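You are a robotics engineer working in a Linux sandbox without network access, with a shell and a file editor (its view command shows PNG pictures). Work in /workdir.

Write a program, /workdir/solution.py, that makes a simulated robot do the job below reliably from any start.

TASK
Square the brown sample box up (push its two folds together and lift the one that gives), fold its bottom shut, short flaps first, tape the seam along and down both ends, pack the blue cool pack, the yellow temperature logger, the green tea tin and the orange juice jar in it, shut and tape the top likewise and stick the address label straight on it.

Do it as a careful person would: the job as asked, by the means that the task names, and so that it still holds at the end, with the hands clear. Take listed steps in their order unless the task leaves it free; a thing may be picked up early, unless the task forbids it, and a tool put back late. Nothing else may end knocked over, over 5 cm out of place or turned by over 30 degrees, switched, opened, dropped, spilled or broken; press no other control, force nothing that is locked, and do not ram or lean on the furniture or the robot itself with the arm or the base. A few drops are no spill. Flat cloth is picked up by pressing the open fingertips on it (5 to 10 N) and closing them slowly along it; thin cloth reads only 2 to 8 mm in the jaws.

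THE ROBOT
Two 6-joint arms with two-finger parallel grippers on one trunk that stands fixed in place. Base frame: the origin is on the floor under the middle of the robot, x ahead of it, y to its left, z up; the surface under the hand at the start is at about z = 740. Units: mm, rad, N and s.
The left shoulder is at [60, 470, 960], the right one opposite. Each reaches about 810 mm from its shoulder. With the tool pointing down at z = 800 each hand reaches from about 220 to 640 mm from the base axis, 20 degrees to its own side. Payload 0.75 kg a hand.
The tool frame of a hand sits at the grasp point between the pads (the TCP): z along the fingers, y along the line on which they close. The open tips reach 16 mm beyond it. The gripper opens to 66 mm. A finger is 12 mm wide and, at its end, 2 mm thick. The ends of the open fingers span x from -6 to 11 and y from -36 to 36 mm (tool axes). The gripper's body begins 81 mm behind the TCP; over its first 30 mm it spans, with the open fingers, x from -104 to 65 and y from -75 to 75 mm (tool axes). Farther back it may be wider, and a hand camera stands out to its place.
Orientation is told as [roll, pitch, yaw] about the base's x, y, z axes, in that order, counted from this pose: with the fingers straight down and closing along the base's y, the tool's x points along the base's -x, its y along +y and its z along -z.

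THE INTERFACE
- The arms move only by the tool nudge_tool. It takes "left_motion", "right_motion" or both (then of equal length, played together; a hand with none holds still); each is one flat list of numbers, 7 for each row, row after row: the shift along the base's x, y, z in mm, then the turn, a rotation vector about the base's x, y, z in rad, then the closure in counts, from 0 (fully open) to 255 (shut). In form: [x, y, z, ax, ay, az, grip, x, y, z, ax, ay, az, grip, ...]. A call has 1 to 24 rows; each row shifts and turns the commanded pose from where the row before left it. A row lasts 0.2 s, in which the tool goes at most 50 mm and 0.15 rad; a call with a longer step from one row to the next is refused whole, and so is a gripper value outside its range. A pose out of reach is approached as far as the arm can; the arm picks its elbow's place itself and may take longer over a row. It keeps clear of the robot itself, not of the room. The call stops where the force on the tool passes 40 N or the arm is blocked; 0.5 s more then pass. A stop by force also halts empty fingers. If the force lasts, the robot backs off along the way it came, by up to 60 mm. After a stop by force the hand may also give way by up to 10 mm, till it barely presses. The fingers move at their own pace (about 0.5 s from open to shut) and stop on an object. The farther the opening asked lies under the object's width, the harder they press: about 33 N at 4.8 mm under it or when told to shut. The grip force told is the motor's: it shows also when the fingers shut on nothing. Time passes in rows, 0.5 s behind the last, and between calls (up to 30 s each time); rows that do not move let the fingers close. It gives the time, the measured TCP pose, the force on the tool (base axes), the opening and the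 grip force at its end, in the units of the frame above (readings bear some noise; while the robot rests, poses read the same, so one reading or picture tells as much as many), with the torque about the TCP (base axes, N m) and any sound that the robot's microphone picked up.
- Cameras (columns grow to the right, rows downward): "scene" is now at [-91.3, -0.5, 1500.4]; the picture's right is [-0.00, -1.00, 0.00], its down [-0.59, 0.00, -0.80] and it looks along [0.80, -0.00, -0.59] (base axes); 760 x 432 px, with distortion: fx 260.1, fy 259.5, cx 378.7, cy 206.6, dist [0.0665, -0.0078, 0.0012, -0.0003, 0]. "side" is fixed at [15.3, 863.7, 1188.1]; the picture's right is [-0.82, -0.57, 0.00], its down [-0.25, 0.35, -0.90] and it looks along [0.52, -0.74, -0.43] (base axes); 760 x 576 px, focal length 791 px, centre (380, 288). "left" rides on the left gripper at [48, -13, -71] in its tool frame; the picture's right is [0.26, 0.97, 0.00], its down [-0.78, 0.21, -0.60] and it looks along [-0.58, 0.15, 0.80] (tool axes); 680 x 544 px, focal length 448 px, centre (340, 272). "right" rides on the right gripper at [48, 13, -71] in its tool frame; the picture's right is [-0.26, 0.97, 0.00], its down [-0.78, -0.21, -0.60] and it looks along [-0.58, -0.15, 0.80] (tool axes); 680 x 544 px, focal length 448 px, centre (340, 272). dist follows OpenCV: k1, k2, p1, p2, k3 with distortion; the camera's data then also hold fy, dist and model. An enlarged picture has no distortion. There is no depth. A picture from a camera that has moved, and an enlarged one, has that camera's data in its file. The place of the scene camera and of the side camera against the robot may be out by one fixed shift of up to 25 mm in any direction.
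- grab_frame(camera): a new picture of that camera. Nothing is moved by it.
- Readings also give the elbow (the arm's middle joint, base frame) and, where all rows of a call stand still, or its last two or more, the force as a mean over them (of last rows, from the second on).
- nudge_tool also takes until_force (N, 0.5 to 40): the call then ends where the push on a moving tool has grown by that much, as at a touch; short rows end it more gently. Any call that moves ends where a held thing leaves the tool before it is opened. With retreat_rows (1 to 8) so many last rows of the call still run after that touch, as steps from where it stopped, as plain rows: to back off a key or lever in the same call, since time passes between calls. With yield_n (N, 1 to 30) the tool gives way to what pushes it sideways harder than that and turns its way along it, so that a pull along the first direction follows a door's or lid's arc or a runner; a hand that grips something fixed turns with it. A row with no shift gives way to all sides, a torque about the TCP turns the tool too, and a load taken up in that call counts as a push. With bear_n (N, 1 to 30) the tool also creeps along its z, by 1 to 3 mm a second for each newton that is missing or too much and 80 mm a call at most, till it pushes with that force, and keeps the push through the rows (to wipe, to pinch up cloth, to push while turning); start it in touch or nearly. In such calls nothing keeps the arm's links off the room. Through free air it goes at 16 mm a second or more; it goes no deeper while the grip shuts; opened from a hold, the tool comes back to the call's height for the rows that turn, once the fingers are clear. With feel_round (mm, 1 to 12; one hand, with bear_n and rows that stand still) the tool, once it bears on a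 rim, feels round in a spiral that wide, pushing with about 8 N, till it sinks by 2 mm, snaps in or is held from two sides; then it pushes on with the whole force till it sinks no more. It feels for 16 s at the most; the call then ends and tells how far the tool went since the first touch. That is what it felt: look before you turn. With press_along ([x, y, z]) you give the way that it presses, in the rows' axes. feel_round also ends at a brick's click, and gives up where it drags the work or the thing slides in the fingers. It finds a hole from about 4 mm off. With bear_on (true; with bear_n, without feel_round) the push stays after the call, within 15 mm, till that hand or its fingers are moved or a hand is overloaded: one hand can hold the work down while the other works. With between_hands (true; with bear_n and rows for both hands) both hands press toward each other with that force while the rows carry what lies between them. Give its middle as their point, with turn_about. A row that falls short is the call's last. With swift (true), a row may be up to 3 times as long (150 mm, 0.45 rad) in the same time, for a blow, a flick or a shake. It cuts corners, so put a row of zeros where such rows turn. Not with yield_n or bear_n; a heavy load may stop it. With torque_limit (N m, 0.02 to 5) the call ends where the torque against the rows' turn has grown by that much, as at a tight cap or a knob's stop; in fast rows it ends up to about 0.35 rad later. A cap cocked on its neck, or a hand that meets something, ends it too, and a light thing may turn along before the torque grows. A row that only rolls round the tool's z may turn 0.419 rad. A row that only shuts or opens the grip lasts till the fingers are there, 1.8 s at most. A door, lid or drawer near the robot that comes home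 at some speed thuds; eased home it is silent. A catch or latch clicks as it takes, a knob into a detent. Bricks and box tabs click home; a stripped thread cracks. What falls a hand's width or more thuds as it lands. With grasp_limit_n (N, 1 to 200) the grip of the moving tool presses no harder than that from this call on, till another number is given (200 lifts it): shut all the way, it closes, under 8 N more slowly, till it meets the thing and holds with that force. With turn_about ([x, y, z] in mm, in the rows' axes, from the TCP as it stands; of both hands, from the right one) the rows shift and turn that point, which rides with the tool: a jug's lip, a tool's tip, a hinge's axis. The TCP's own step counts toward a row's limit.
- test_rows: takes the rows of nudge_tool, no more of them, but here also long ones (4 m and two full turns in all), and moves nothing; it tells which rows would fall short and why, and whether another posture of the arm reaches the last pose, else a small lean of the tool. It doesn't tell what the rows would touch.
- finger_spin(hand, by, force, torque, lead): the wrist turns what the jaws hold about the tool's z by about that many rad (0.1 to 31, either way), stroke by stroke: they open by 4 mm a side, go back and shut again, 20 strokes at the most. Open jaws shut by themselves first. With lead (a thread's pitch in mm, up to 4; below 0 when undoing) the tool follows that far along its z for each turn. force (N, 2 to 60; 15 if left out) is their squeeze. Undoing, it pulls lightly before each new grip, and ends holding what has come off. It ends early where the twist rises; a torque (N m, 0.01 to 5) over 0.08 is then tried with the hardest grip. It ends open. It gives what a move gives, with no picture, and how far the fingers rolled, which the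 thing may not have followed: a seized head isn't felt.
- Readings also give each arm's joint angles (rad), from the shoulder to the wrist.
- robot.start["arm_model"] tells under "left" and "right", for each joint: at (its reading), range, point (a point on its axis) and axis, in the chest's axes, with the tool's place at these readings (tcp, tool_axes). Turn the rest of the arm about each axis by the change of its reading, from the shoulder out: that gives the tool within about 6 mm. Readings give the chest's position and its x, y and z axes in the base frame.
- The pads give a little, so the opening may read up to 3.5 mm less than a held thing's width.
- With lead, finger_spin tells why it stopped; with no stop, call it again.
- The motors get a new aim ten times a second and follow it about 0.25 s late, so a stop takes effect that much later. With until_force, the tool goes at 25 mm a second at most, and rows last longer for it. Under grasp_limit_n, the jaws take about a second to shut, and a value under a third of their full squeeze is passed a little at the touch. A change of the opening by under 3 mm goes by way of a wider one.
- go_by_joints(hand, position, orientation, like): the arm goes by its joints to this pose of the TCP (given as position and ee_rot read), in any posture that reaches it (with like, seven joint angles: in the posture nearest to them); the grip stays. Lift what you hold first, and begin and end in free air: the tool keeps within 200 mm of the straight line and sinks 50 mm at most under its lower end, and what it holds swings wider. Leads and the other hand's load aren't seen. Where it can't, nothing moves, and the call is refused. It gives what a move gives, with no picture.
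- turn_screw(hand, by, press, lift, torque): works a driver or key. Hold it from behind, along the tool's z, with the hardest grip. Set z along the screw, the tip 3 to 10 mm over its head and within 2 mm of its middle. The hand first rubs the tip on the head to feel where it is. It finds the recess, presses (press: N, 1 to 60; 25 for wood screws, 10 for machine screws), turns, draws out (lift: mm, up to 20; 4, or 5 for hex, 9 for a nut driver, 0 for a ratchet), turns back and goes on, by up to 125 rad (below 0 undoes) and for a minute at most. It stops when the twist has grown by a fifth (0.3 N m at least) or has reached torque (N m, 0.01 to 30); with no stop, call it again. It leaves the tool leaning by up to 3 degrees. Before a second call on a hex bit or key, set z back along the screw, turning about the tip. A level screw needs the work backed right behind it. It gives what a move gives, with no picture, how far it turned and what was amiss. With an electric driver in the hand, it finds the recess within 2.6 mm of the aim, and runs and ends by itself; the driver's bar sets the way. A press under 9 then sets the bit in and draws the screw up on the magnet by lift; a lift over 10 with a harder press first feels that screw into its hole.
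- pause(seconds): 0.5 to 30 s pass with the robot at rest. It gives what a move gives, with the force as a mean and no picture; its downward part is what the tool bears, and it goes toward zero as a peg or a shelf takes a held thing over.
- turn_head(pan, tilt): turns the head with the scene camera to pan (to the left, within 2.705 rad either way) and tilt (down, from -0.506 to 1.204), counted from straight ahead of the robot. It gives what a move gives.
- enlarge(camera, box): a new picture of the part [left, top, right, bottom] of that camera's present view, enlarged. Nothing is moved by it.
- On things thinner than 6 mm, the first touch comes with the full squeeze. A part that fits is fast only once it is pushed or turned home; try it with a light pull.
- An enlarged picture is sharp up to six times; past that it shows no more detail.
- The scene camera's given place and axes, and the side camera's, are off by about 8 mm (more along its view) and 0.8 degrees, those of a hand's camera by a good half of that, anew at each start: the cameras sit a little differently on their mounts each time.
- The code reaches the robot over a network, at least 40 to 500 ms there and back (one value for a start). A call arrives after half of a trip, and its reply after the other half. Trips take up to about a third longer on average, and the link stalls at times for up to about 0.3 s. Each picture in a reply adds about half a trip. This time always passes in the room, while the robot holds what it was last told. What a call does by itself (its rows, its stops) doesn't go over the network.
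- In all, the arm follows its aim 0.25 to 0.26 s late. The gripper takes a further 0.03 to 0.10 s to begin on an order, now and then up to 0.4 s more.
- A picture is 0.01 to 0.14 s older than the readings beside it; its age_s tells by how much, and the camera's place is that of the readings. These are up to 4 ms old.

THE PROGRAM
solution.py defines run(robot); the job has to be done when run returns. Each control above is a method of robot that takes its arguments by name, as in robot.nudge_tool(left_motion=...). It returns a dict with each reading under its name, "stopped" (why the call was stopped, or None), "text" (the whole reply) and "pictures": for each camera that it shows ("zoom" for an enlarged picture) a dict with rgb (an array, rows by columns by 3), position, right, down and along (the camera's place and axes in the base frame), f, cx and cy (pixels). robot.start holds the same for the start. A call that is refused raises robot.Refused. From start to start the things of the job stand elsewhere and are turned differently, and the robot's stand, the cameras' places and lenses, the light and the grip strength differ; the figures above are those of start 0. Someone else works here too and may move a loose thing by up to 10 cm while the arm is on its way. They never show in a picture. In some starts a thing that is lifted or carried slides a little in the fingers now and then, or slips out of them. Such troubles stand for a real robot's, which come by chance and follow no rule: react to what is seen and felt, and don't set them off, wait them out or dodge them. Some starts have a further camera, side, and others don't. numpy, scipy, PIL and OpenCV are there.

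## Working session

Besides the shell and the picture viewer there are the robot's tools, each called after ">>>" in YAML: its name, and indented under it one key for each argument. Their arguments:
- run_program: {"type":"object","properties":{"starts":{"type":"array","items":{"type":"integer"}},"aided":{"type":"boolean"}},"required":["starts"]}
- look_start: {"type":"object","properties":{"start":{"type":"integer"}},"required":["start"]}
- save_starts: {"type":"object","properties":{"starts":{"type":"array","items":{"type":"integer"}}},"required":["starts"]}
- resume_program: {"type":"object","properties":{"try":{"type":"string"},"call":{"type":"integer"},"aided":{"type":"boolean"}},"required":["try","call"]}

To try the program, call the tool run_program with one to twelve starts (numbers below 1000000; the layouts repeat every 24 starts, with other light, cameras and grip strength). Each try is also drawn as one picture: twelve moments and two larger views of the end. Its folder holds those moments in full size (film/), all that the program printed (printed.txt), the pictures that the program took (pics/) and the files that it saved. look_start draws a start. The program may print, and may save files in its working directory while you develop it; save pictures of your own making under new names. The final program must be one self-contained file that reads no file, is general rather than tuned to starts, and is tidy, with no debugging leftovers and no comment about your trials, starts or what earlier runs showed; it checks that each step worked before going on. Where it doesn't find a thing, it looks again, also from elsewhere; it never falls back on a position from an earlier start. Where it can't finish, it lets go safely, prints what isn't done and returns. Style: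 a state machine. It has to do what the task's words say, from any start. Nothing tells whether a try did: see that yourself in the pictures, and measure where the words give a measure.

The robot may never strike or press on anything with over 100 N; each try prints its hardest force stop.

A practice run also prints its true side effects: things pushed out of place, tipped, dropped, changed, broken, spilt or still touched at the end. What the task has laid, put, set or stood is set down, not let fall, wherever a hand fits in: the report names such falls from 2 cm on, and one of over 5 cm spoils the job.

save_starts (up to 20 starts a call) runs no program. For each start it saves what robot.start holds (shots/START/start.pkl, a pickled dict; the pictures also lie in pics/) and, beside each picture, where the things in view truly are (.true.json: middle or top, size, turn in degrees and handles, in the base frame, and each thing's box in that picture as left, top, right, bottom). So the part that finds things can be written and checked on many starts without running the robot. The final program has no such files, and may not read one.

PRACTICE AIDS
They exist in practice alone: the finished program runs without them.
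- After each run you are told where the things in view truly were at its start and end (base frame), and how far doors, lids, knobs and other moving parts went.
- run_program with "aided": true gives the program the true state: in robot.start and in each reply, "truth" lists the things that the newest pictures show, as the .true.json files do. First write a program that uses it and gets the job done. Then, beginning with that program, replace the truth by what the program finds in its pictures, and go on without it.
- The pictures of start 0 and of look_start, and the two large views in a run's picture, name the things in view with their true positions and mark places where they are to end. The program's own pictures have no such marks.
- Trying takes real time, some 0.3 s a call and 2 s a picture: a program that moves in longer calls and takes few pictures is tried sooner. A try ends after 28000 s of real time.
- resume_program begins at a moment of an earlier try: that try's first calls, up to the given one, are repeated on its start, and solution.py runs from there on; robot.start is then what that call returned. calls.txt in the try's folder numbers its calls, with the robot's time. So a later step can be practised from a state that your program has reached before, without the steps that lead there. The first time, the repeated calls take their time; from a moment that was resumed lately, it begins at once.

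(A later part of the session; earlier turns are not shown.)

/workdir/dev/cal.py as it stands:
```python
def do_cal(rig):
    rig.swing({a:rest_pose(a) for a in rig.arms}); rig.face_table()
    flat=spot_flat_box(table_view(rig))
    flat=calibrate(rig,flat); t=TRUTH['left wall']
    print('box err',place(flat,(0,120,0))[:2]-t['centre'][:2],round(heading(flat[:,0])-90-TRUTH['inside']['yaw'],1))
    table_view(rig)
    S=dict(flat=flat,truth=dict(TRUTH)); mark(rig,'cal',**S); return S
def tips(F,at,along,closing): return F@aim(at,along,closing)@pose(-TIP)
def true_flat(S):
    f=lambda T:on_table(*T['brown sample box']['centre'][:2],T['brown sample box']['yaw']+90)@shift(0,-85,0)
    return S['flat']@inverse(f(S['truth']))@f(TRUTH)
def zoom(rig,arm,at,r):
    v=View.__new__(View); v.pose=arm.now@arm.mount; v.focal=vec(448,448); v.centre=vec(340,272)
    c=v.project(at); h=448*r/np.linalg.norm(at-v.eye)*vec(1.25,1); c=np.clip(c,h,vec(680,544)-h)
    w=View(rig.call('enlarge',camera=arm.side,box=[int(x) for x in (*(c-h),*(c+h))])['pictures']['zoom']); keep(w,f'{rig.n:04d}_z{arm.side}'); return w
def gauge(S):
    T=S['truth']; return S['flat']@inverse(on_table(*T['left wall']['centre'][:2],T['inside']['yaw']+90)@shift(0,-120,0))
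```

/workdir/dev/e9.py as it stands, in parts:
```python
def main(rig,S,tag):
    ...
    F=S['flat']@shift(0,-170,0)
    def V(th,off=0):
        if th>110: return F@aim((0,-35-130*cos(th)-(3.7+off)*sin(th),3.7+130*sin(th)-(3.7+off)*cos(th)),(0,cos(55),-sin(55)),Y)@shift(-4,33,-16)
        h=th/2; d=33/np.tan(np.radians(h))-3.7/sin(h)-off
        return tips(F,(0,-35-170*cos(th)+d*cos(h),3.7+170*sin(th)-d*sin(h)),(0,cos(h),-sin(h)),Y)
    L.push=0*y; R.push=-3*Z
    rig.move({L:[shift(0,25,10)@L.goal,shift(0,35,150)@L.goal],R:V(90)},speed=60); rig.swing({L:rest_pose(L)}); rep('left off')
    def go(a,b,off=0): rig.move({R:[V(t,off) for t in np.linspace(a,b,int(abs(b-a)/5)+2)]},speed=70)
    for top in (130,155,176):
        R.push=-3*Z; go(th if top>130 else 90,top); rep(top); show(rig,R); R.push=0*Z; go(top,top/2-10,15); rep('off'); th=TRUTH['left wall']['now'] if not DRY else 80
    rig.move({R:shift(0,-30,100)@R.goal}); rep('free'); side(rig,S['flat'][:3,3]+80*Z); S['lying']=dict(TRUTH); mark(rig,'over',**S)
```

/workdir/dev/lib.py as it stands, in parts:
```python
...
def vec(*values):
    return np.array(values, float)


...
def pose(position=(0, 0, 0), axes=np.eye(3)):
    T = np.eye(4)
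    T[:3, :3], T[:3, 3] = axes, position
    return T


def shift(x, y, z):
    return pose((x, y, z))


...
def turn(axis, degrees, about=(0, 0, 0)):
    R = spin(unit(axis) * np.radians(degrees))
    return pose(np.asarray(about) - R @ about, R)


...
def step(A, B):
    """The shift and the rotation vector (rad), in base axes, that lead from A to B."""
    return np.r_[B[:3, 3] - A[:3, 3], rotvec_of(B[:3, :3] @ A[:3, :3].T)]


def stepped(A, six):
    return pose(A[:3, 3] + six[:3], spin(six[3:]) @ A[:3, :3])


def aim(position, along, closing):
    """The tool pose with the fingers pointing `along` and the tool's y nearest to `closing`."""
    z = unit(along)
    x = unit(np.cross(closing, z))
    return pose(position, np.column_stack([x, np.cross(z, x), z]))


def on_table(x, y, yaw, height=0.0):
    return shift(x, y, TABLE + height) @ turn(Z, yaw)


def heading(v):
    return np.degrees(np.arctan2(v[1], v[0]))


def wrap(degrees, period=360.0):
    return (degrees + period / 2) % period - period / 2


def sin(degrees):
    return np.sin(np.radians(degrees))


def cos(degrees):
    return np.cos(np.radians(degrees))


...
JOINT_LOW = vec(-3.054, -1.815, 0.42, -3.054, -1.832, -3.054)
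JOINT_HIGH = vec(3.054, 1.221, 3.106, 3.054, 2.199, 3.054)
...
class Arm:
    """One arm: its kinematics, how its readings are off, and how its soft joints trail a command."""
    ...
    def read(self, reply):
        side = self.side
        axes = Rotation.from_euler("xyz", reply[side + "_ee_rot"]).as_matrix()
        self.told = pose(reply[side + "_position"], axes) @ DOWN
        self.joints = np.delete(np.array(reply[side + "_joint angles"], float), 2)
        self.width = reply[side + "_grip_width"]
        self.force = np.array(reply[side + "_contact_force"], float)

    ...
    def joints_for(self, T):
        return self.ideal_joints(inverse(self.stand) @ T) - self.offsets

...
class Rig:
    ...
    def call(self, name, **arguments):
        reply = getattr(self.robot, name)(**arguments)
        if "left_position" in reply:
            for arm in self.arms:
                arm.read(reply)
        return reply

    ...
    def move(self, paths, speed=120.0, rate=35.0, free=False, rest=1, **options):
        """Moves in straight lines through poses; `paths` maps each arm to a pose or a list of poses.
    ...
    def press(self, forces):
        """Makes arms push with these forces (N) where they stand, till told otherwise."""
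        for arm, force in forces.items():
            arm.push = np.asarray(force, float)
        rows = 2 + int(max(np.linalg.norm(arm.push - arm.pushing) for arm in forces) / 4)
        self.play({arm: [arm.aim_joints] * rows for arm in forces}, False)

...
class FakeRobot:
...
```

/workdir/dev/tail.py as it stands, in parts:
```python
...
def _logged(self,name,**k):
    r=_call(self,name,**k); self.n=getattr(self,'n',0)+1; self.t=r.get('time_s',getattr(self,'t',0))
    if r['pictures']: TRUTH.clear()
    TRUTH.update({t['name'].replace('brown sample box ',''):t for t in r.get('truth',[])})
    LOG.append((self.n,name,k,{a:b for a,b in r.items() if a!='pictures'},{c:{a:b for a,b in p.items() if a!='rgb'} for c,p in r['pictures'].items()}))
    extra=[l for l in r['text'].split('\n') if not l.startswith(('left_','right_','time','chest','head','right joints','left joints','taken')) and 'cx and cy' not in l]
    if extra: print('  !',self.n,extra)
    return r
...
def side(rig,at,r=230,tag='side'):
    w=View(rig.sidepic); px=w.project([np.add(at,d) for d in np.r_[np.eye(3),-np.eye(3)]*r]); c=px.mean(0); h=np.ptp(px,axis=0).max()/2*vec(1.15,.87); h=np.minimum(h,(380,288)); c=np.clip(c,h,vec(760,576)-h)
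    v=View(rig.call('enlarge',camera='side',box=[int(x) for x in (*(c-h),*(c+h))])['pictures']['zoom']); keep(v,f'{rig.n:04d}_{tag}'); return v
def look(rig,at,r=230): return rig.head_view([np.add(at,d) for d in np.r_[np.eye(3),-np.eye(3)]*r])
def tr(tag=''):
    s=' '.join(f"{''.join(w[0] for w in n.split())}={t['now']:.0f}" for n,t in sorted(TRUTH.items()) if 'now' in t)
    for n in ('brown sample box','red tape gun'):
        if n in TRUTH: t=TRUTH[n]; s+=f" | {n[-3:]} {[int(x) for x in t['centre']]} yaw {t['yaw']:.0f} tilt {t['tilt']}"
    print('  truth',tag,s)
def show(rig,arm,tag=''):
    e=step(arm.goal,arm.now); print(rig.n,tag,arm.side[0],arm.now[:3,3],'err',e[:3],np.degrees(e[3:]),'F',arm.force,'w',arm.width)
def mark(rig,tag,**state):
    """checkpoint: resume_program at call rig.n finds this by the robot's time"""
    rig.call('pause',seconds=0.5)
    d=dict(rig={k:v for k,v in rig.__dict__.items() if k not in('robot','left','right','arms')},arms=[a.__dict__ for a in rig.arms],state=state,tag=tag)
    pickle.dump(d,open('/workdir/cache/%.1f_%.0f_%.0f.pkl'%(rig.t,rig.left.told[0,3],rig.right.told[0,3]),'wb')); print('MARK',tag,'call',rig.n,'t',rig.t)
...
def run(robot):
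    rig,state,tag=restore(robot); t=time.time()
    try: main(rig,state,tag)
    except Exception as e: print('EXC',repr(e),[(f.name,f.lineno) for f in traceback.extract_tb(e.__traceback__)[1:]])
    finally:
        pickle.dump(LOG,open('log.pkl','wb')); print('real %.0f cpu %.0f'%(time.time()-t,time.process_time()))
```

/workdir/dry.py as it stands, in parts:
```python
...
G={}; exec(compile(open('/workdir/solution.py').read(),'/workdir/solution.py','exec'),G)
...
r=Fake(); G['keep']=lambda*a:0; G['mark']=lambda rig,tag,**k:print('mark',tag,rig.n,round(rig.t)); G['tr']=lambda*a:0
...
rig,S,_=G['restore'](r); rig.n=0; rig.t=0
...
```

```bash
cd /workdir
python3 - <<'E'
p='dev/tail.py'; s=open(p).read()
s=s.replace("    if extra: print('  !',self.n,extra)","    if extra: print('  !',self.n,str(extra[-1:] if r['stopped'] else extra)[:260])")
s=s.replace("print('EXC',repr(e),","print('EXC',repr(e)[:110],")
open(p,'w').write(s)
E
cat >> dev/cal.py <<'E'
def true_box(S,up='bottom'):
    """upright box frame from the truth of two walls"""
    T=TRUTH; G=gauge(S); c=lambda n:np.array(T[n]['centre'])
    yaw=next(T[n]['yaw'] for n in('brown sample box','inside') if n in T); yaw=wrap(yaw+90,180)
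    B=on_table(*c('inside')[:2],yaw); B[2,3]=c('inside')[2]+(45 if up=='top' else -45)
    return G@B
E
cat > dev/e10.py <<'E'
def main(rig,S,tag):
    L,R=rig.arms; y=S['flat'][:3,1]
    def rep(t): look(rig,vec(400,40,880),230); tr(t)
    def sd(t=None):
        side(rig,vec(400,40,890),210)
        if t: tr(t)
    if tag=='sq':
        F=S['flat']@shift(2,-130,0)
        L.push=0*y; R.push=-2*Z
        rig.move({L:[shift(0,25,20)@L.goal,shift(0,35,120)@L.goal],R:shift(0,-14,0)@R.goal},speed=60)
        L.opening=0
        def P(ph,r=70,off=6): return tips(F,(-46.7-r*cos(ph)-off*sin(ph),205-r*sin(ph)+off*cos(ph),95),(0,-cos(25),-sin(25)),X-.5*Z)
        rig.move({L:shift(0,10,30)@P(-10)})
        rig.move({L:[P(t) for t in (-10,10,30,45,60,40,20,-15)]},speed=70)
        R.push=0*Z; rig.move({R:shift(0,-50,30)@R.goal}); rep('locked')
        B=F@shift(0,85,88.7)@turn(Y,-90)
        def hold(B,lean,gap=0): return {a:tips(B,(0,a.sign*(123.7+gap),12),(-sin(lean),-a.sign*cos(lean),0),-a.sign*Z) for a in rig.arms}
        L.opening=R.opening=52
        rig.move(hold(B,25,25),free=True); rig.move(hold(B,25,0),speed=40); rig.press({a:-a.sign*6*y for a in rig.arms}); sd('held')
        U=on_table(400,40,0,137.3)
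        path=[hold(shift(0,0,90)@B,25)]+[hold(stepped(shift(0,0,90)@B,step(shift(0,0,90)@B,shift(0,0,40)@U)*k),25-25*k) for k in np.linspace(0,1,7)[1:]]
        rig.move({a:[p[a] for p in path] for a in rig.arms},speed=80); sd('turned')
        rig.move(hold(shift(0,0,-1)@U,0),speed=40); rig.press({a:0*y for a in rig.arms}); rig.move(hold(U,0,25),speed=40); rep('stands'); sd()
        for a in rig.arms: print(a.joints)
        S['B']=U if DRY else true_box(S); print(S['B'][:3,3],heading(S['B'][:,0]))
        rig.move({a:shift(0,a.sign*20,150)@a.goal for a in rig.arms})
        mark(rig,'up',**S)
    B=S['B']; L.opening=R.opening=20
    def Q(ph,r=60,off=5): return {a:tips(B,(0,a.sign*(120-r*sin(ph)+off*cos(ph)),46.7+r*cos(ph)+off*sin(ph)),(0,-a.sign*cos(e),-sin(e)),a.sign*X) for a in rig.arms for e in [np.interp(ph,[0,90,135],[35,60,78])]}
    def go(a,b,**k):
        path=[Q(t,**k) for t in np.linspace(a,b,int(abs(b-a)/8)+2)]; rig.move({a:[p[a] for p in path] for a in rig.arms},speed=70)
    rig.move(Q(-15))
    for top in (90,120,150):
        go(-15 if top==90 else 30,top); rep(top); show(rig,L); go(top,30); rep('off')
    go(30,125); rig.call('pause',seconds=20); sd('hold'); go(125,30); rep('held20'); mark(rig,'bent',**S)
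E
./b dev/cal.py dev/e10.py && ./dry.py 3 sq | tail -4
```

```text
[400.   40.  877.3] 0.0
mark up 85 34
mark bent 103 58
dry ok 103 calls 58 s
```

>>> resume_program:
  try: "013_start3"
  call: 67
  aided: true

```text
start 3: the program ran to its end; ended at 146 s after 17 calls; force stops 0; side effects: none; picture: runs/018_start3/film.png
truly, at the start (base frame, mm): brown sample box middle [415.0, 170.0, 742.0], turned -90.0 degrees; blue cool pack middle [585.0, 454.0, 752.0], turned 176.0 degrees; brown sample box inside top [370.0, 170.0, 828.0], turned -90.0 degrees; yellow temperature logger middle [416.0, 466.0, 750.0], turned -163.0 degrees; green tea tin middle [301.0, 328.0, 760.0], turned 100.0 degrees; orange juice jar middle [407.0, 358.0, 770.0], turned 14.0 degrees; address label middle [410.0, -390.0, 815.0], turned -90.0 degrees; brown sample box back bottom flap middle [321.0, 0.0, 752.0], turned to 0.0 degrees (shut 90.0, open 0.0); brown sample box back wall middle [415.0, 0.0, 752.0], turned to 178.0 degrees (shut 90.0, open 0.0); brown sample box back top flap middle [509.0, 0.0, 752.0], turned to 0.0 degrees (shut 90.0, open 0.0); brown sample box front bottom flap middle [321.0, 170.0, 742.0], turned to 0.0 degrees (shut 90.0, open 0.0); brown sample box left bottom flap middle [325.0, 205.0, 749.0], turned to 0.0 degrees (shut 90.0, open 0.0); brown sample box left wall middle [415.0, 205.0, 749.0], turned to 2.0 degrees (shut 90.0, open 0.0); red tape gun middle [424.0, -233.0, 769.0], turned 5.0 degrees; brown sample box front top flap middle [509.0, 170.0, 742.0], turned to 0.0 degrees (shut 90.0, open 0.0); brown sample box left top flap middle [505.0, 205.0, 749.0], turned to 0.0 degrees (shut 90.0, open 0.0)
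truly, at the end (base frame, mm): brown sample box middle [393.0, 149.0, 743.0], turned -83.0 degrees; blue cool pack middle [585.0, 454.0, 752.0], turned 176.0 degrees; brown sample box inside top [351.0, 144.0, 831.0], turned -83.0 degrees; yellow temperature logger middle [416.0, 466.0, 750.0], turned -163.0 degrees; green tea tin middle [301.0, 328.0, 760.0], turned 100.0 degrees; orange juice jar middle [407.0, 358.0, 770.0], turned 14.0 degrees; address label middle [410.0, -390.0, 815.0], turned -90.0 degrees; brown sample box left wall middle [389.0, 193.0, 784.0], turned to 25.9 degrees (shut 90.0, open 0.0); brown sample box left top flap middle [478.0, 204.0, 782.0], turned to -0.1 degrees (shut 90.0, open 0.0); brown sample box right wall middle [418.0, -47.0, 781.0], turned to 25.9 degrees (shut 90.0, open 0.0); brown sample box back wall middle [413.0, -2.0, 821.0], turned to 154.1 degrees (shut 90.0, open 0.0); brown sample box right bottom flap middle [328.0, -57.0, 783.0], turned to 0.0 degrees (shut 90.0, open 0.0); brown sample box left bottom flap middle [300.0, 181.0, 783.0], turned to 4.9 degrees (shut 90.0, open 0.0); brown sample box back bottom flap middle [320.0, -13.0, 824.0], turned to 0.0 degrees (shut 90.0, open 0.0); red tape gun middle [424.0, -233.0, 769.0], turned 5.0 degrees; brown sample box front top flap middle [486.0, 160.0, 742.0], turned to 1.5 degrees (shut 90.0, open 0.0)
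truly, parts that move: brown sample box back bottom flap turns from 90 (shut) to 0 (open) degrees: 0 at the start, 0 to 0 on the way, 0 at the end; brown sample box back wall turns from 90 (shut) to 0 (open) degrees: 178 at the start, 82.8 to 178 on the way, 154.1 at the end; brown sample box back top flap turns from 90 (shut) to 0 (open) degrees: 0 at the start, 0 to 0 on the way, 0 at the end; brown sample box front bottom flap turns from 90 (shut) to 0 (open) degrees: 0 at the start, -4.3 to 0.3 on the way, -4.3 at the end; brown sample box left bottom flap turns from 90 (shut) to 0 (open) degrees: 0 at the start, 0 to 24 on the way, 4.9 at the end; brown sample box left wall turns from 90 (shut) to 0 (open) degrees: 2 at the start, 2 to 97.2 on the way, 25.9 at the end; brown sample box front top flap turns from 90 (shut) to 0 (open) degrees: 0 at the start, 0 to 1.5 on the way, 1.5 at the end; brown sample box left top flap turns from 90 (shut) to 0 (open) degrees: 0 at the start, -0.1 to 0 on the way, -0.1 at the end
restored sq 0.0
  truth locked bbf=0 btf=0 bw=105 fbf=-4 lbf=24 ltf=0 lw=75 rbf=0 rtf=-0 rw=75 | box [425, 46, 745] yaw -92 tilt 1
  truth held bbf=0 bw=154 ftf=2 lbf=5 ltf=-0 lw=26 rbf=0 rtf=1 rw=26 | box [393, 149, 743] yaw -83 tilt 2
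  truth turned bbf=0 btf=0 bw=154 lbf=5 ltf=-0 lw=26 rbf=0 rtf=1 rw=26 | box [393, 149, 743] yaw -83 tilt 2
  truth stands bbf=0 bw=154 ftf=2 lbf=5 ltf=-0 lw=26 rbf=0 rw=26 | box [393, 149, 743] yaw -83 tilt 2 | gun [424, -233, 769] yaw 5 tilt 0
[ 0.2  0.7  2.1  1.8  1.5 -1.2]
[ 0.4  0.7  2.   1.9  1.4 -1.1]
EXC KeyError('centre') [('main', 756), ('true_box', 730), ('<lambda>', 728)]
real 27 cpu 1
```

```bash
cd /workdir; ./lv '*side'
```

```text
(no output)
```

View /workdir/v/m.png

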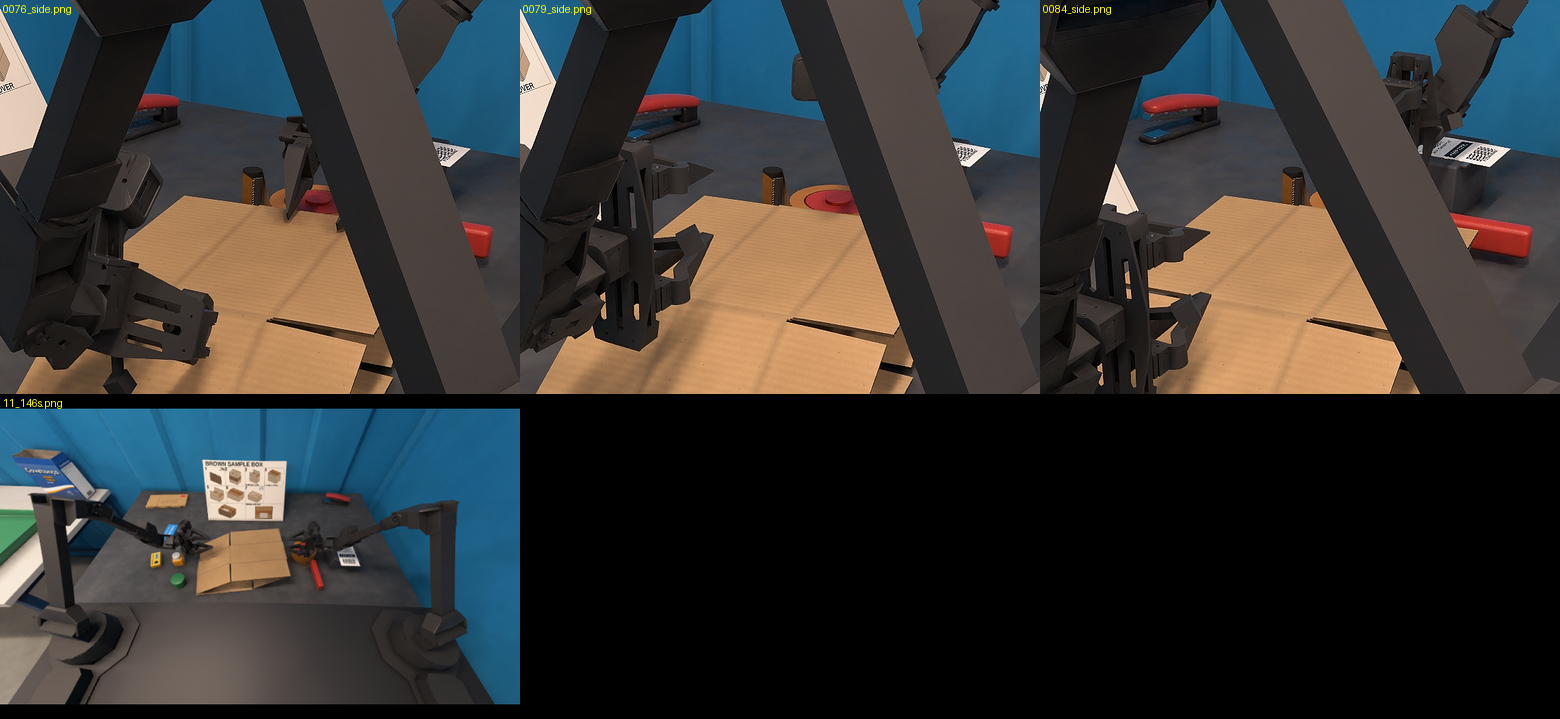

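```bash
cd /workdir; python3 - <<'E'
p='dev/e10.py'; s=open(p).read()
a=s.index("        L.push=0*y; R.push=-2*Z"); b=s.index("        def hold(")
s=s[:a]+'''        def V(th,off=0):
            h=th/2; d=33/np.tan(np.radians(h))-3.7/sin(h)-off
            return tips(F,(0,-35-170*cos(th)+d*cos(h),3.7+170*sin(th)-d*sin(h)),(0,cos(h),-sin(h)),Y)
        L.push=0*y; R.push=-2*Z
        rig.move({L:[shift(0,25,20)@L.goal,shift(0,100,100)@L.goal,shift(0,180,160)@L.goal],R:V(92)},speed=80)
        rig.move({R:[V(t) for t in range(95,135,4)]},speed=60); rep('over'); show(rig,R); R.push=0*Z
        rig.move({R:[V(t,(131-t)*.4) for t in range(127,84,-4)]+[shift(0,-60,50)@V(85,20)]},speed=60); rep('free')
        th=70 if DRY else TRUTH['back wall']['now']-0; th=70 if DRY else 180-th
        if not DRY: F=true_flat(S)
        B=F@shift(0,85-85*cos(th),3.7+85*sin(th))@turn(Y,-90)
'''+s[b:]
s=s.replace("rig.move(hold(B,25,25),free=True)","rig.move(hold(shift(0,0,60)@B,25,70),free=True); rig.move(hold(B,25,50),free=True)")
open(p,'w').write(s)
p='dev/cal.py'; s=open(p).read()
a=s.index('def true_box')
s=s[:a]+'''def true_box(S):
    """upright box frame from the truth of the walls"""
    W={n:np.array(TRUTH[n]['centre']) for n in('brown sample box','back wall','left wall','right wall') if n in TRUTH}
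    if len(W)==4 or 'left wall' in W and 'right wall' in W: c=(W['left wall']+W['right wall'])/2; yaw=wrap(heading(W['left wall']-W['right wall'])-90,180)
    else: c=(W['brown sample box']+W['back wall'])/2; yaw=wrap(heading(W['brown sample box']-W['back wall']),180)
    return gauge(S)@pose(c)@turn(Z,yaw)
'''
open(p,'w').write(s)
E
./b dev/cal.py dev/e10.py && ./dry.py 3 sq | tail -1
```

```text
dry ok 104 calls 62 s
```

>>> resume_program:
  try: "013_start3"
  call: 67
  aided: true

```text
start 3: the program ran to its end; ended at 204 s after 39 calls; force stops 0; side effects: none; picture: runs/019_start3/film.png
truly, at the start (base frame, mm): brown sample box middle [415.0, 170.0, 742.0], turned -90.0 degrees; blue cool pack middle [585.0, 454.0, 752.0], turned 176.0 degrees; brown sample box inside top [370.0, 170.0, 828.0], turned -90.0 degrees; yellow temperature logger middle [416.0, 466.0, 750.0], turned -163.0 degrees; green tea tin middle [301.0, 328.0, 760.0], turned 100.0 degrees; orange juice jar middle [407.0, 358.0, 770.0], turned 14.0 degrees; address label middle [410.0, -390.0, 815.0], turned -90.0 degrees; brown sample box back bottom flap middle [321.0, 0.0, 752.0], turned to 0.0 degrees (shut 90.0, open 0.0); brown sample box back wall middle [415.0, 0.0, 752.0], turned to 178.0 degrees (shut 90.0, open 0.0); brown sample box back top flap middle [509.0, 0.0, 752.0], turned to 0.0 degrees (shut 90.0, open 0.0); brown sample box front bottom flap middle [321.0, 170.0, 742.0], turned to 0.0 degrees (shut 90.0, open 0.0); brown sample box left bottom flap middle [325.0, 205.0, 749.0], turned to 0.0 degrees (shut 90.0, open 0.0); brown sample box left wall middle [415.0, 205.0, 749.0], turned to 2.0 degrees (shut 90.0, open 0.0);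 red tape gun middle [424.0, -233.0, 769.0], turned 5.0 degrees; brown sample box front top flap middle [509.0, 170.0, 742.0], turned to 0.0 degrees (shut 90.0, open 0.0); brown sample box left top flap middle [505.0, 205.0, 749.0], turned to 0.0 degrees (shut 90.0, open 0.0)
truly, at the end (base frame, mm): brown sample box middle [322.0, 33.0, 876.0], turned -88.0 degrees; blue cool pack middle [585.0, 454.0, 752.0], turned 176.0 degrees; brown sample box inside top [409.0, 35.0, 921.0], turned -88.0 degrees; yellow temperature logger middle [416.0, 466.0, 750.0], turned -163.0 degrees; green tea tin middle [301.0, 328.0, 760.0], turned 100.0 degrees; orange juice jar middle [407.0, 358.0, 770.0], turned 14.0 degrees; address label middle [410.0, -390.0, 815.0], turned -90.0 degrees; brown sample box right bottom flap middle [412.0, -47.0, 935.0], turned to 74.8 degrees (shut 90.0, open 0.0); brown sample box left bottom flap middle [406.0, 112.0, 933.0], turned to 77.3 degrees (shut 90.0, open 0.0); brown sample box left wall middle [406.0, 154.0, 876.0], turned to 88.4 degrees (shut 90.0, open 0.0); brown sample box right wall middle [412.0, -89.0, 876.0], turned to 88.4 degrees (shut 90.0, open 0.0); brown sample box front bottom flap middle [322.0, 33.0, 970.0], turned to 0.3 degrees (shut 90.0, open 0.0); brown sample box back bottom flap middle [496.0, 33.0, 970.0], turned to 0.0 degrees (shut 90.0, open 0.0); brown sample box back wall middle [496.0, 33.0, 876.0], turned to 91.6 degrees (shut 90.0, open 0.0); brown sample box left top flap middle [406.0, 154.0, 787.0], turned to -0.0 degrees (shut 90.0, open 0.0); brown sample box right top flap middle [412.0, -89.0, 787.0], turned to -0.0 degrees (shut 90.0, open 0.0)
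truly, parts that move: brown sample box back bottom flap turns from 90 (shut) to 0 (open) degrees: 0 at the start, 0 to 0 on the way, 0 at the end; brown sample box back wall turns from 90 (shut) to 0 (open) degrees: 178 at the start, 45 to 178 on the way, 91.6 at the end; brown sample box back top flap turns from 90 (shut) to 0 (open) degrees: 0 at the start, 0 to 0 on the way, 0 at the end; brown sample box front bottom flap turns from 90 (shut) to 0 (open) degrees: 0 at the start, 0 to 0.3 on the way, 0.3 at the end; brown sample box left bottom flap turns from 90 (shut) to 0 (open) degrees: 0 at the start, 0 to 142.9 on the way, 77.3 at the end; brown sample box left wall turns from 90 (shut) to 0 (open) degrees: 2 at the start, 2 to 135 on the way, 88.4 at the end; brown sample box front top flap turns from 90 (shut) to 0 (open) degrees: 0 at the start, 0 to 0.1 on the way, 0.1 at the end; brown sample box left top flap turns from 90 (shut) to 0 (open) degrees: 0 at the start, 0 to 0 on the way, -0 at the end
restored sq 0.0
  truth over bbf=0 btf=0 bw=45 fbf=0 ftf=0 lw=135 rbf=0 rtf=-0 rw=135 | box [417, 3, 742] yaw -91 tilt 0
70  r [423.9  31.7 893.4] err [ 6.2 -1.5 16.8] [ 1.  -0.7 -0.7] F [ -7.9 -11.6   9.5] w 66.0
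  truth free bbf=0 btf=0 bw=101 fbf=0 ftf=0 lw=79 rbf=0 rtf=-0 rw=79 | box [416, -19, 742] yaw -90 tilt 0 | gun [424, -233, 769] yaw 5 tilt 0
  truth held bbf=0 bw=102 fbf=0 lbf=0 ltf=0 lw=79 rbf=0 rtf=-0 rw=79 | box [418, -18, 742] yaw -90 tilt 0 | gun [424, -233, 769] yaw 5 tilt 0
  truth turned bbf=0 bw=92 fbf=0 lbf=0 ltf=0 lw=88 rbf=0 rtf=-0 rw=88 | box [316, 37, 920] yaw -89 tilt 92
  truth stands bbf=0 bw=92 lbf=0 ltf=0 lw=88 rbf=0 rtf=-0 rw=88 | box [315, 38, 876] yaw -90 tilt 90 | gun [424, -233, 769] yaw 5 tilt 0
[ 0.2  0.6  2.1  1.8  1.5 -1.2]
[ 0.4  0.7  2.   1.9  1.4 -1.1]
[398.7  38.8 876. ] 0.07326408890664321
MARK up call 87 t 153.9
  truth 90 bbf=0 bw=92 fbf=0 lbf=85 ltf=0 lw=88 rbf=83 rtf=-0 rw=88 | box [318, 35, 876] yaw -90 tilt 90
90  l [400.7 104.7 948.5] err [2.  1.4 5. ] [-0.1 -0.4  0.2] F [-4.7  6.9  3.4] w 20.2
  truth off bbf=0 bw=92 fbf=0 lbf=44 ltf=0 lw=88 rbf=42 rtf=-0 rw=88 | box [317, 35, 876] yaw -89 tilt 90
  truth 120 bbf=0 bw=91 fbf=0 lbf=117 ltf=0 lw=89 rbf=114 rtf=-0 rw=89 | box [320, 34, 876] yaw -90 tilt 90
94  l [404.4 107.7 920.6] err [5.7 2.3 7.1] [-0.3 -0.7  0.5] F [-5.9  7.9  2.4] w 19.6
  truth off bbf=0 bw=91 fbf=0 lbf=61 ltf=0 lw=89 rbf=60 rtf=-0 rw=89 | box [317, 34, 876] yaw -90 tilt 90
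  truth 150 bbf=0 bw=91 fbf=0 lbf=143 ltf=0 lw=89 rbf=139 rtf=-0 rw=89 | box [321, 33, 876] yaw -89 tilt 90
98  l [402.8 120.4 903. ] err [ 4.2 -3.5 13.3] [-1.2 -0.9  0.2] F [ 4.6 -5.6  2.9] w 20.0
  truth off bbf=0 bw=91 fbf=0 lbf=77 ltf=-0 lw=89 rbf=75 rtf=-0 rw=89 | box [320, 33, 876] yaw -89 tilt 90
  truth hold bbf=0 bw=92 fbf=0 lbf=130 ltf=-0 lw=88 rbf=121 rtf=-0 rw=88 | box [322, 32, 876] yaw -88 tilt 90
  truth held20 bbf=0 bw=92 fbf=0 lbf=77 ltf=-0 lw=88 rbf=75 rtf=-0 rw=88 | box [322, 33, 876] yaw -88 tilt 90
MARK bent call 106 t 203.9
real 101 cpu 2
```

```bash
cd /workdir; ./lv '*head' 4 400
```

```text
(no output)
```

View /workdir/v/m.png

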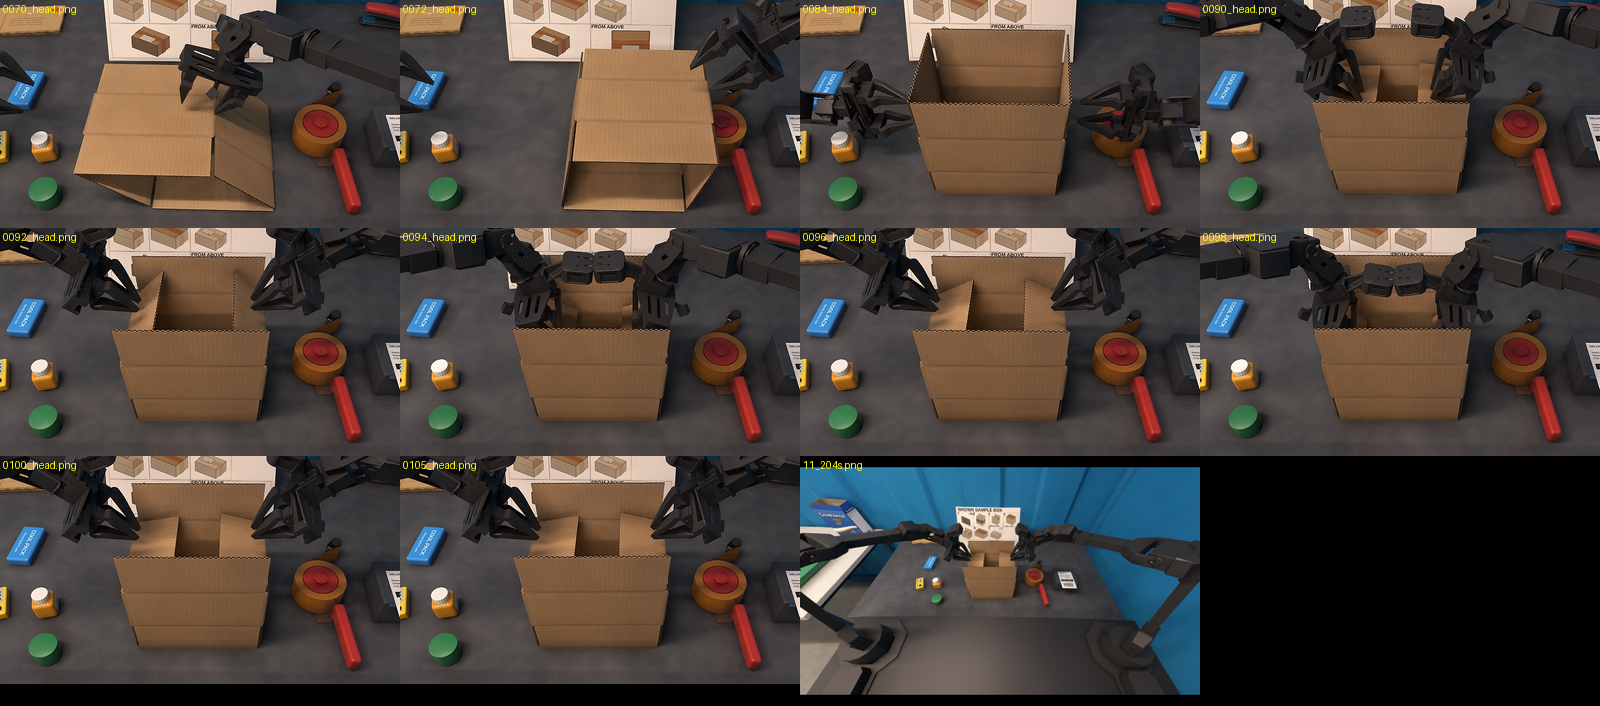

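```bash
cd /workdir
cat > dev/a11.py <<'E'
import sys; sys.path.insert(0,'dev')
from lib import *
R=Arm('right',FakeRobot(3).start)
ROLLER=vec(108,-62.6,0)
def gun_at(s,z,e): # seam frame: x travel, z up
    u=vec(-cos(e),0,-sin(e)); return pose((s,0,z),np.column_stack([u,np.cross(Y,u),Y]))@pose(-ROLLER)
path=[(-136,-35,90),(-130,10,90),(0,12,80),(120,12,50),(136,0,42),(136,-80,42),(136,-80,55),(170,-60,50)]
out=[]
for al in (-25,0,20,40):
  for fl in (1,-1):
    g=aim((-90,-26.3,0),(sin(al),0,-cos(al)),fl*Y)
    for hd in (120,135,150,165,180,200):
      row=[]
      for cx,cy in ((370,-30),(370,30),(370,90),(420,-30),(420,30),(470,-30),(470,30)):
        Q=np.array([R.joints_for(on_table(cx,cy,hd,h)@gun_at(*p)@g) for h in(191,107) for p in path])
        m=np.minimum(Q-JOINT_LOW,JOINT_HIGH-Q); row.append('%5.2f(%d,%.1f)'%(m.min(),m.min(0).argmin(),Q[:,4].min()))
      if any(float(r[:5])>0.05 for r in row): print(al,fl,hd,*row)
    print('   pick',R.joints_for(on_table(461,-219,5,30)@g))
E
python3 dev/a11.py
```

```text
-25 1 120  0.07(3,0.9) -0.13(1,0.7) -0.29(1,0.6) -0.01(3,0.8) -0.26(1,0.6) -0.08(3,0.7) -0.30(1,0.5)
-25 1 165  0.10(3,1.1)  0.08(3,1.0)  0.07(3,0.9)  0.24(3,1.1)  0.19(1,1.0)  0.11(1,1.1) -0.08(1,0.9)
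-25 1 180  0.22(1,1.3)  0.08(1,1.1) -0.22(2,0.9) -0.01(1,1.2) -0.22(2,1.0) -0.22(2,1.1) -0.22(2,1.1)
   pick [0.5 0.7 1.6 0.2 1.2 0.3]
-25 -1 165  0.10(3,1.1)  0.08(3,1.0)  0.07(3,0.9)  0.22(5,1.1)  0.19(1,1.0)  0.11(1,1.1) -0.08(1,0.9)
-25 -1 180  0.08(5,1.3)  0.08(1,1.1) -0.22(2,0.9) -0.01(5,1.2) -0.22(2,1.0) -0.22(2,1.1) -0.22(2,1.1)
   pick [ 0.5  0.7  1.6  0.2  1.2 -2.8]
0 1 120  0.14(3,0.5) -0.22(2,0.5) -0.22(2,0.6)  0.03(3,0.4) -0.22(2,0.4) -0.07(3,0.4) -0.22(2,0.4)
0 1 135  0.23(3,0.5)  0.05(3,0.4) -0.22(2,0.3)  0.16(3,0.4)  0.18(3,0.4)  0.00(3,0.3)  0.20(3,0.3)
0 1 150  0.15(3,0.4)  0.00(3,0.4) -0.04(3,0.3)  0.33(3,0.4)  0.19(3,0.3)  0.19(3,0.5)  0.28(3,0.3)
0 1 165  0.04(3,0.5)  0.08(3,0.5)  0.12(3,0.4) -0.04(3,0.5) -0.08(3,0.4) -0.04(3,0.5) -0.22(2,0.4)
0 1 180  0.09(3,0.6)  0.07(3,0.6) -0.22(2,0.5) -0.16(2,0.7) -0.22(2,0.6) -0.22(2,0.8) -0.22(2,0.7)
   pick [0.6 0.5 2.  0.  0.7 0.5]
0 -1 120  0.06(5,0.5) -0.22(2,0.5) -0.22(2,0.6) -0.01(5,0.4) -0.22(2,0.4) -0.08(5,0.4) -0.22(2,0.4)
0 -1 135  0.12(5,0.5)  0.02(5,0.4) -0.22(2,0.3)  0.16(3,0.4)  0.12(5,0.4)  0.00(3,0.3)  0.20(3,0.3)
0 -1 150 -0.08(5,0.4) -0.05(5,0.4) -0.04(3,0.3)  0.07(5,0.4) -0.02(5,0.3)  0.19(3,0.5)  0.15(5,0.3)
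0 -1 165  0.04(3,0.5)  0.08(3,0.5)  0.12(3,0.4) -0.04(3,0.5) -0.08(3,0.4) -0.04(3,0.5) -0.22(2,0.4)
0 -1 180  0.05(5,0.6)  0.07(3,0.6) -0.22(2,0.5) -0.16(2,0.7) -0.22(2,0.6) -0.22(2,0.8) -0.22(2,0.7)
   pick [ 0.6  0.5  2.   0.   0.7 -2.6]
20 1 135  0.38(1,0.2) -0.22(2,0.1) -0.22(2,0.0)  0.38(1,0.2) -0.22(2,0.1)  0.26(5,0.1) -0.22(2,0.2)
20 1 150  0.33(3,0.1) -0.08(5,0.1)  0.09(5,0.1)  0.64(1,0.2)  0.32(5,0.1)  0.58(2,0.2)  0.35(2,0.1)
20 1 165  0.60(3,0.4)  0.55(2,0.3)  0.18(2,0.2)  0.39(3,0.3)  0.06(2,0.3) -0.22(2,0.2) -0.22(2,0.2)
   pick [ 0.7  0.4  2.2 -0.7  0.3  1.2]
20 -1 135  0.38(1,0.2) -0.22(2,0.1) -0.22(2,0.0)  0.38(1,0.2) -0.22(2,0.1)  0.37(1,0.1) -0.22(2,0.2)
20 -1 150  0.13(5,0.1)  0.48(1,0.1)  0.28(1,0.1)  0.64(1,0.2)  0.49(1,0.1)  0.58(2,0.2)  0.35(2,0.1)
20 -1 165  0.60(3,0.4)  0.55(2,0.3)  0.18(2,0.2)  0.39(3,0.3)  0.06(2,0.3) -0.22(2,0.2) -0.22(2,0.2)
   pick [ 0.7  0.4  2.2 -0.7  0.3 -1.9]
40 1 150 -0.02(5,0.5) -0.07(5,0.5) -0.22(2,0.6)  0.18(5,0.5)  0.04(5,0.6) -0.22(2,0.6) -0.22(2,0.6)
40 1 165  0.30(2,0.5) -0.22(2,0.6) -0.22(2,0.6) -0.22(2,0.5) -0.22(2,0.5) -0.22(2,0.4) -0.22(2,0.4)
   pick [ 0.8  0.4  2.4 -2.   0.5  2.7]
40 -1 150  0.57(1,0.5)  0.23(2,0.5) -0.22(2,0.6)  0.44(2,0.5)  0.09(2,0.6) -0.22(2,0.6) -0.22(2,0.6)
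40 -1 165  0.30(2,0.5) -0.22(2,0.6) -0.22(2,0.6) -0.22(2,0.5) -0.22(2,0.5) -0.22(2,0.4) -0.22(2,0.4)
   pick [ 0.8  0.4  2.4 -2.   0.5 -0.5]
```

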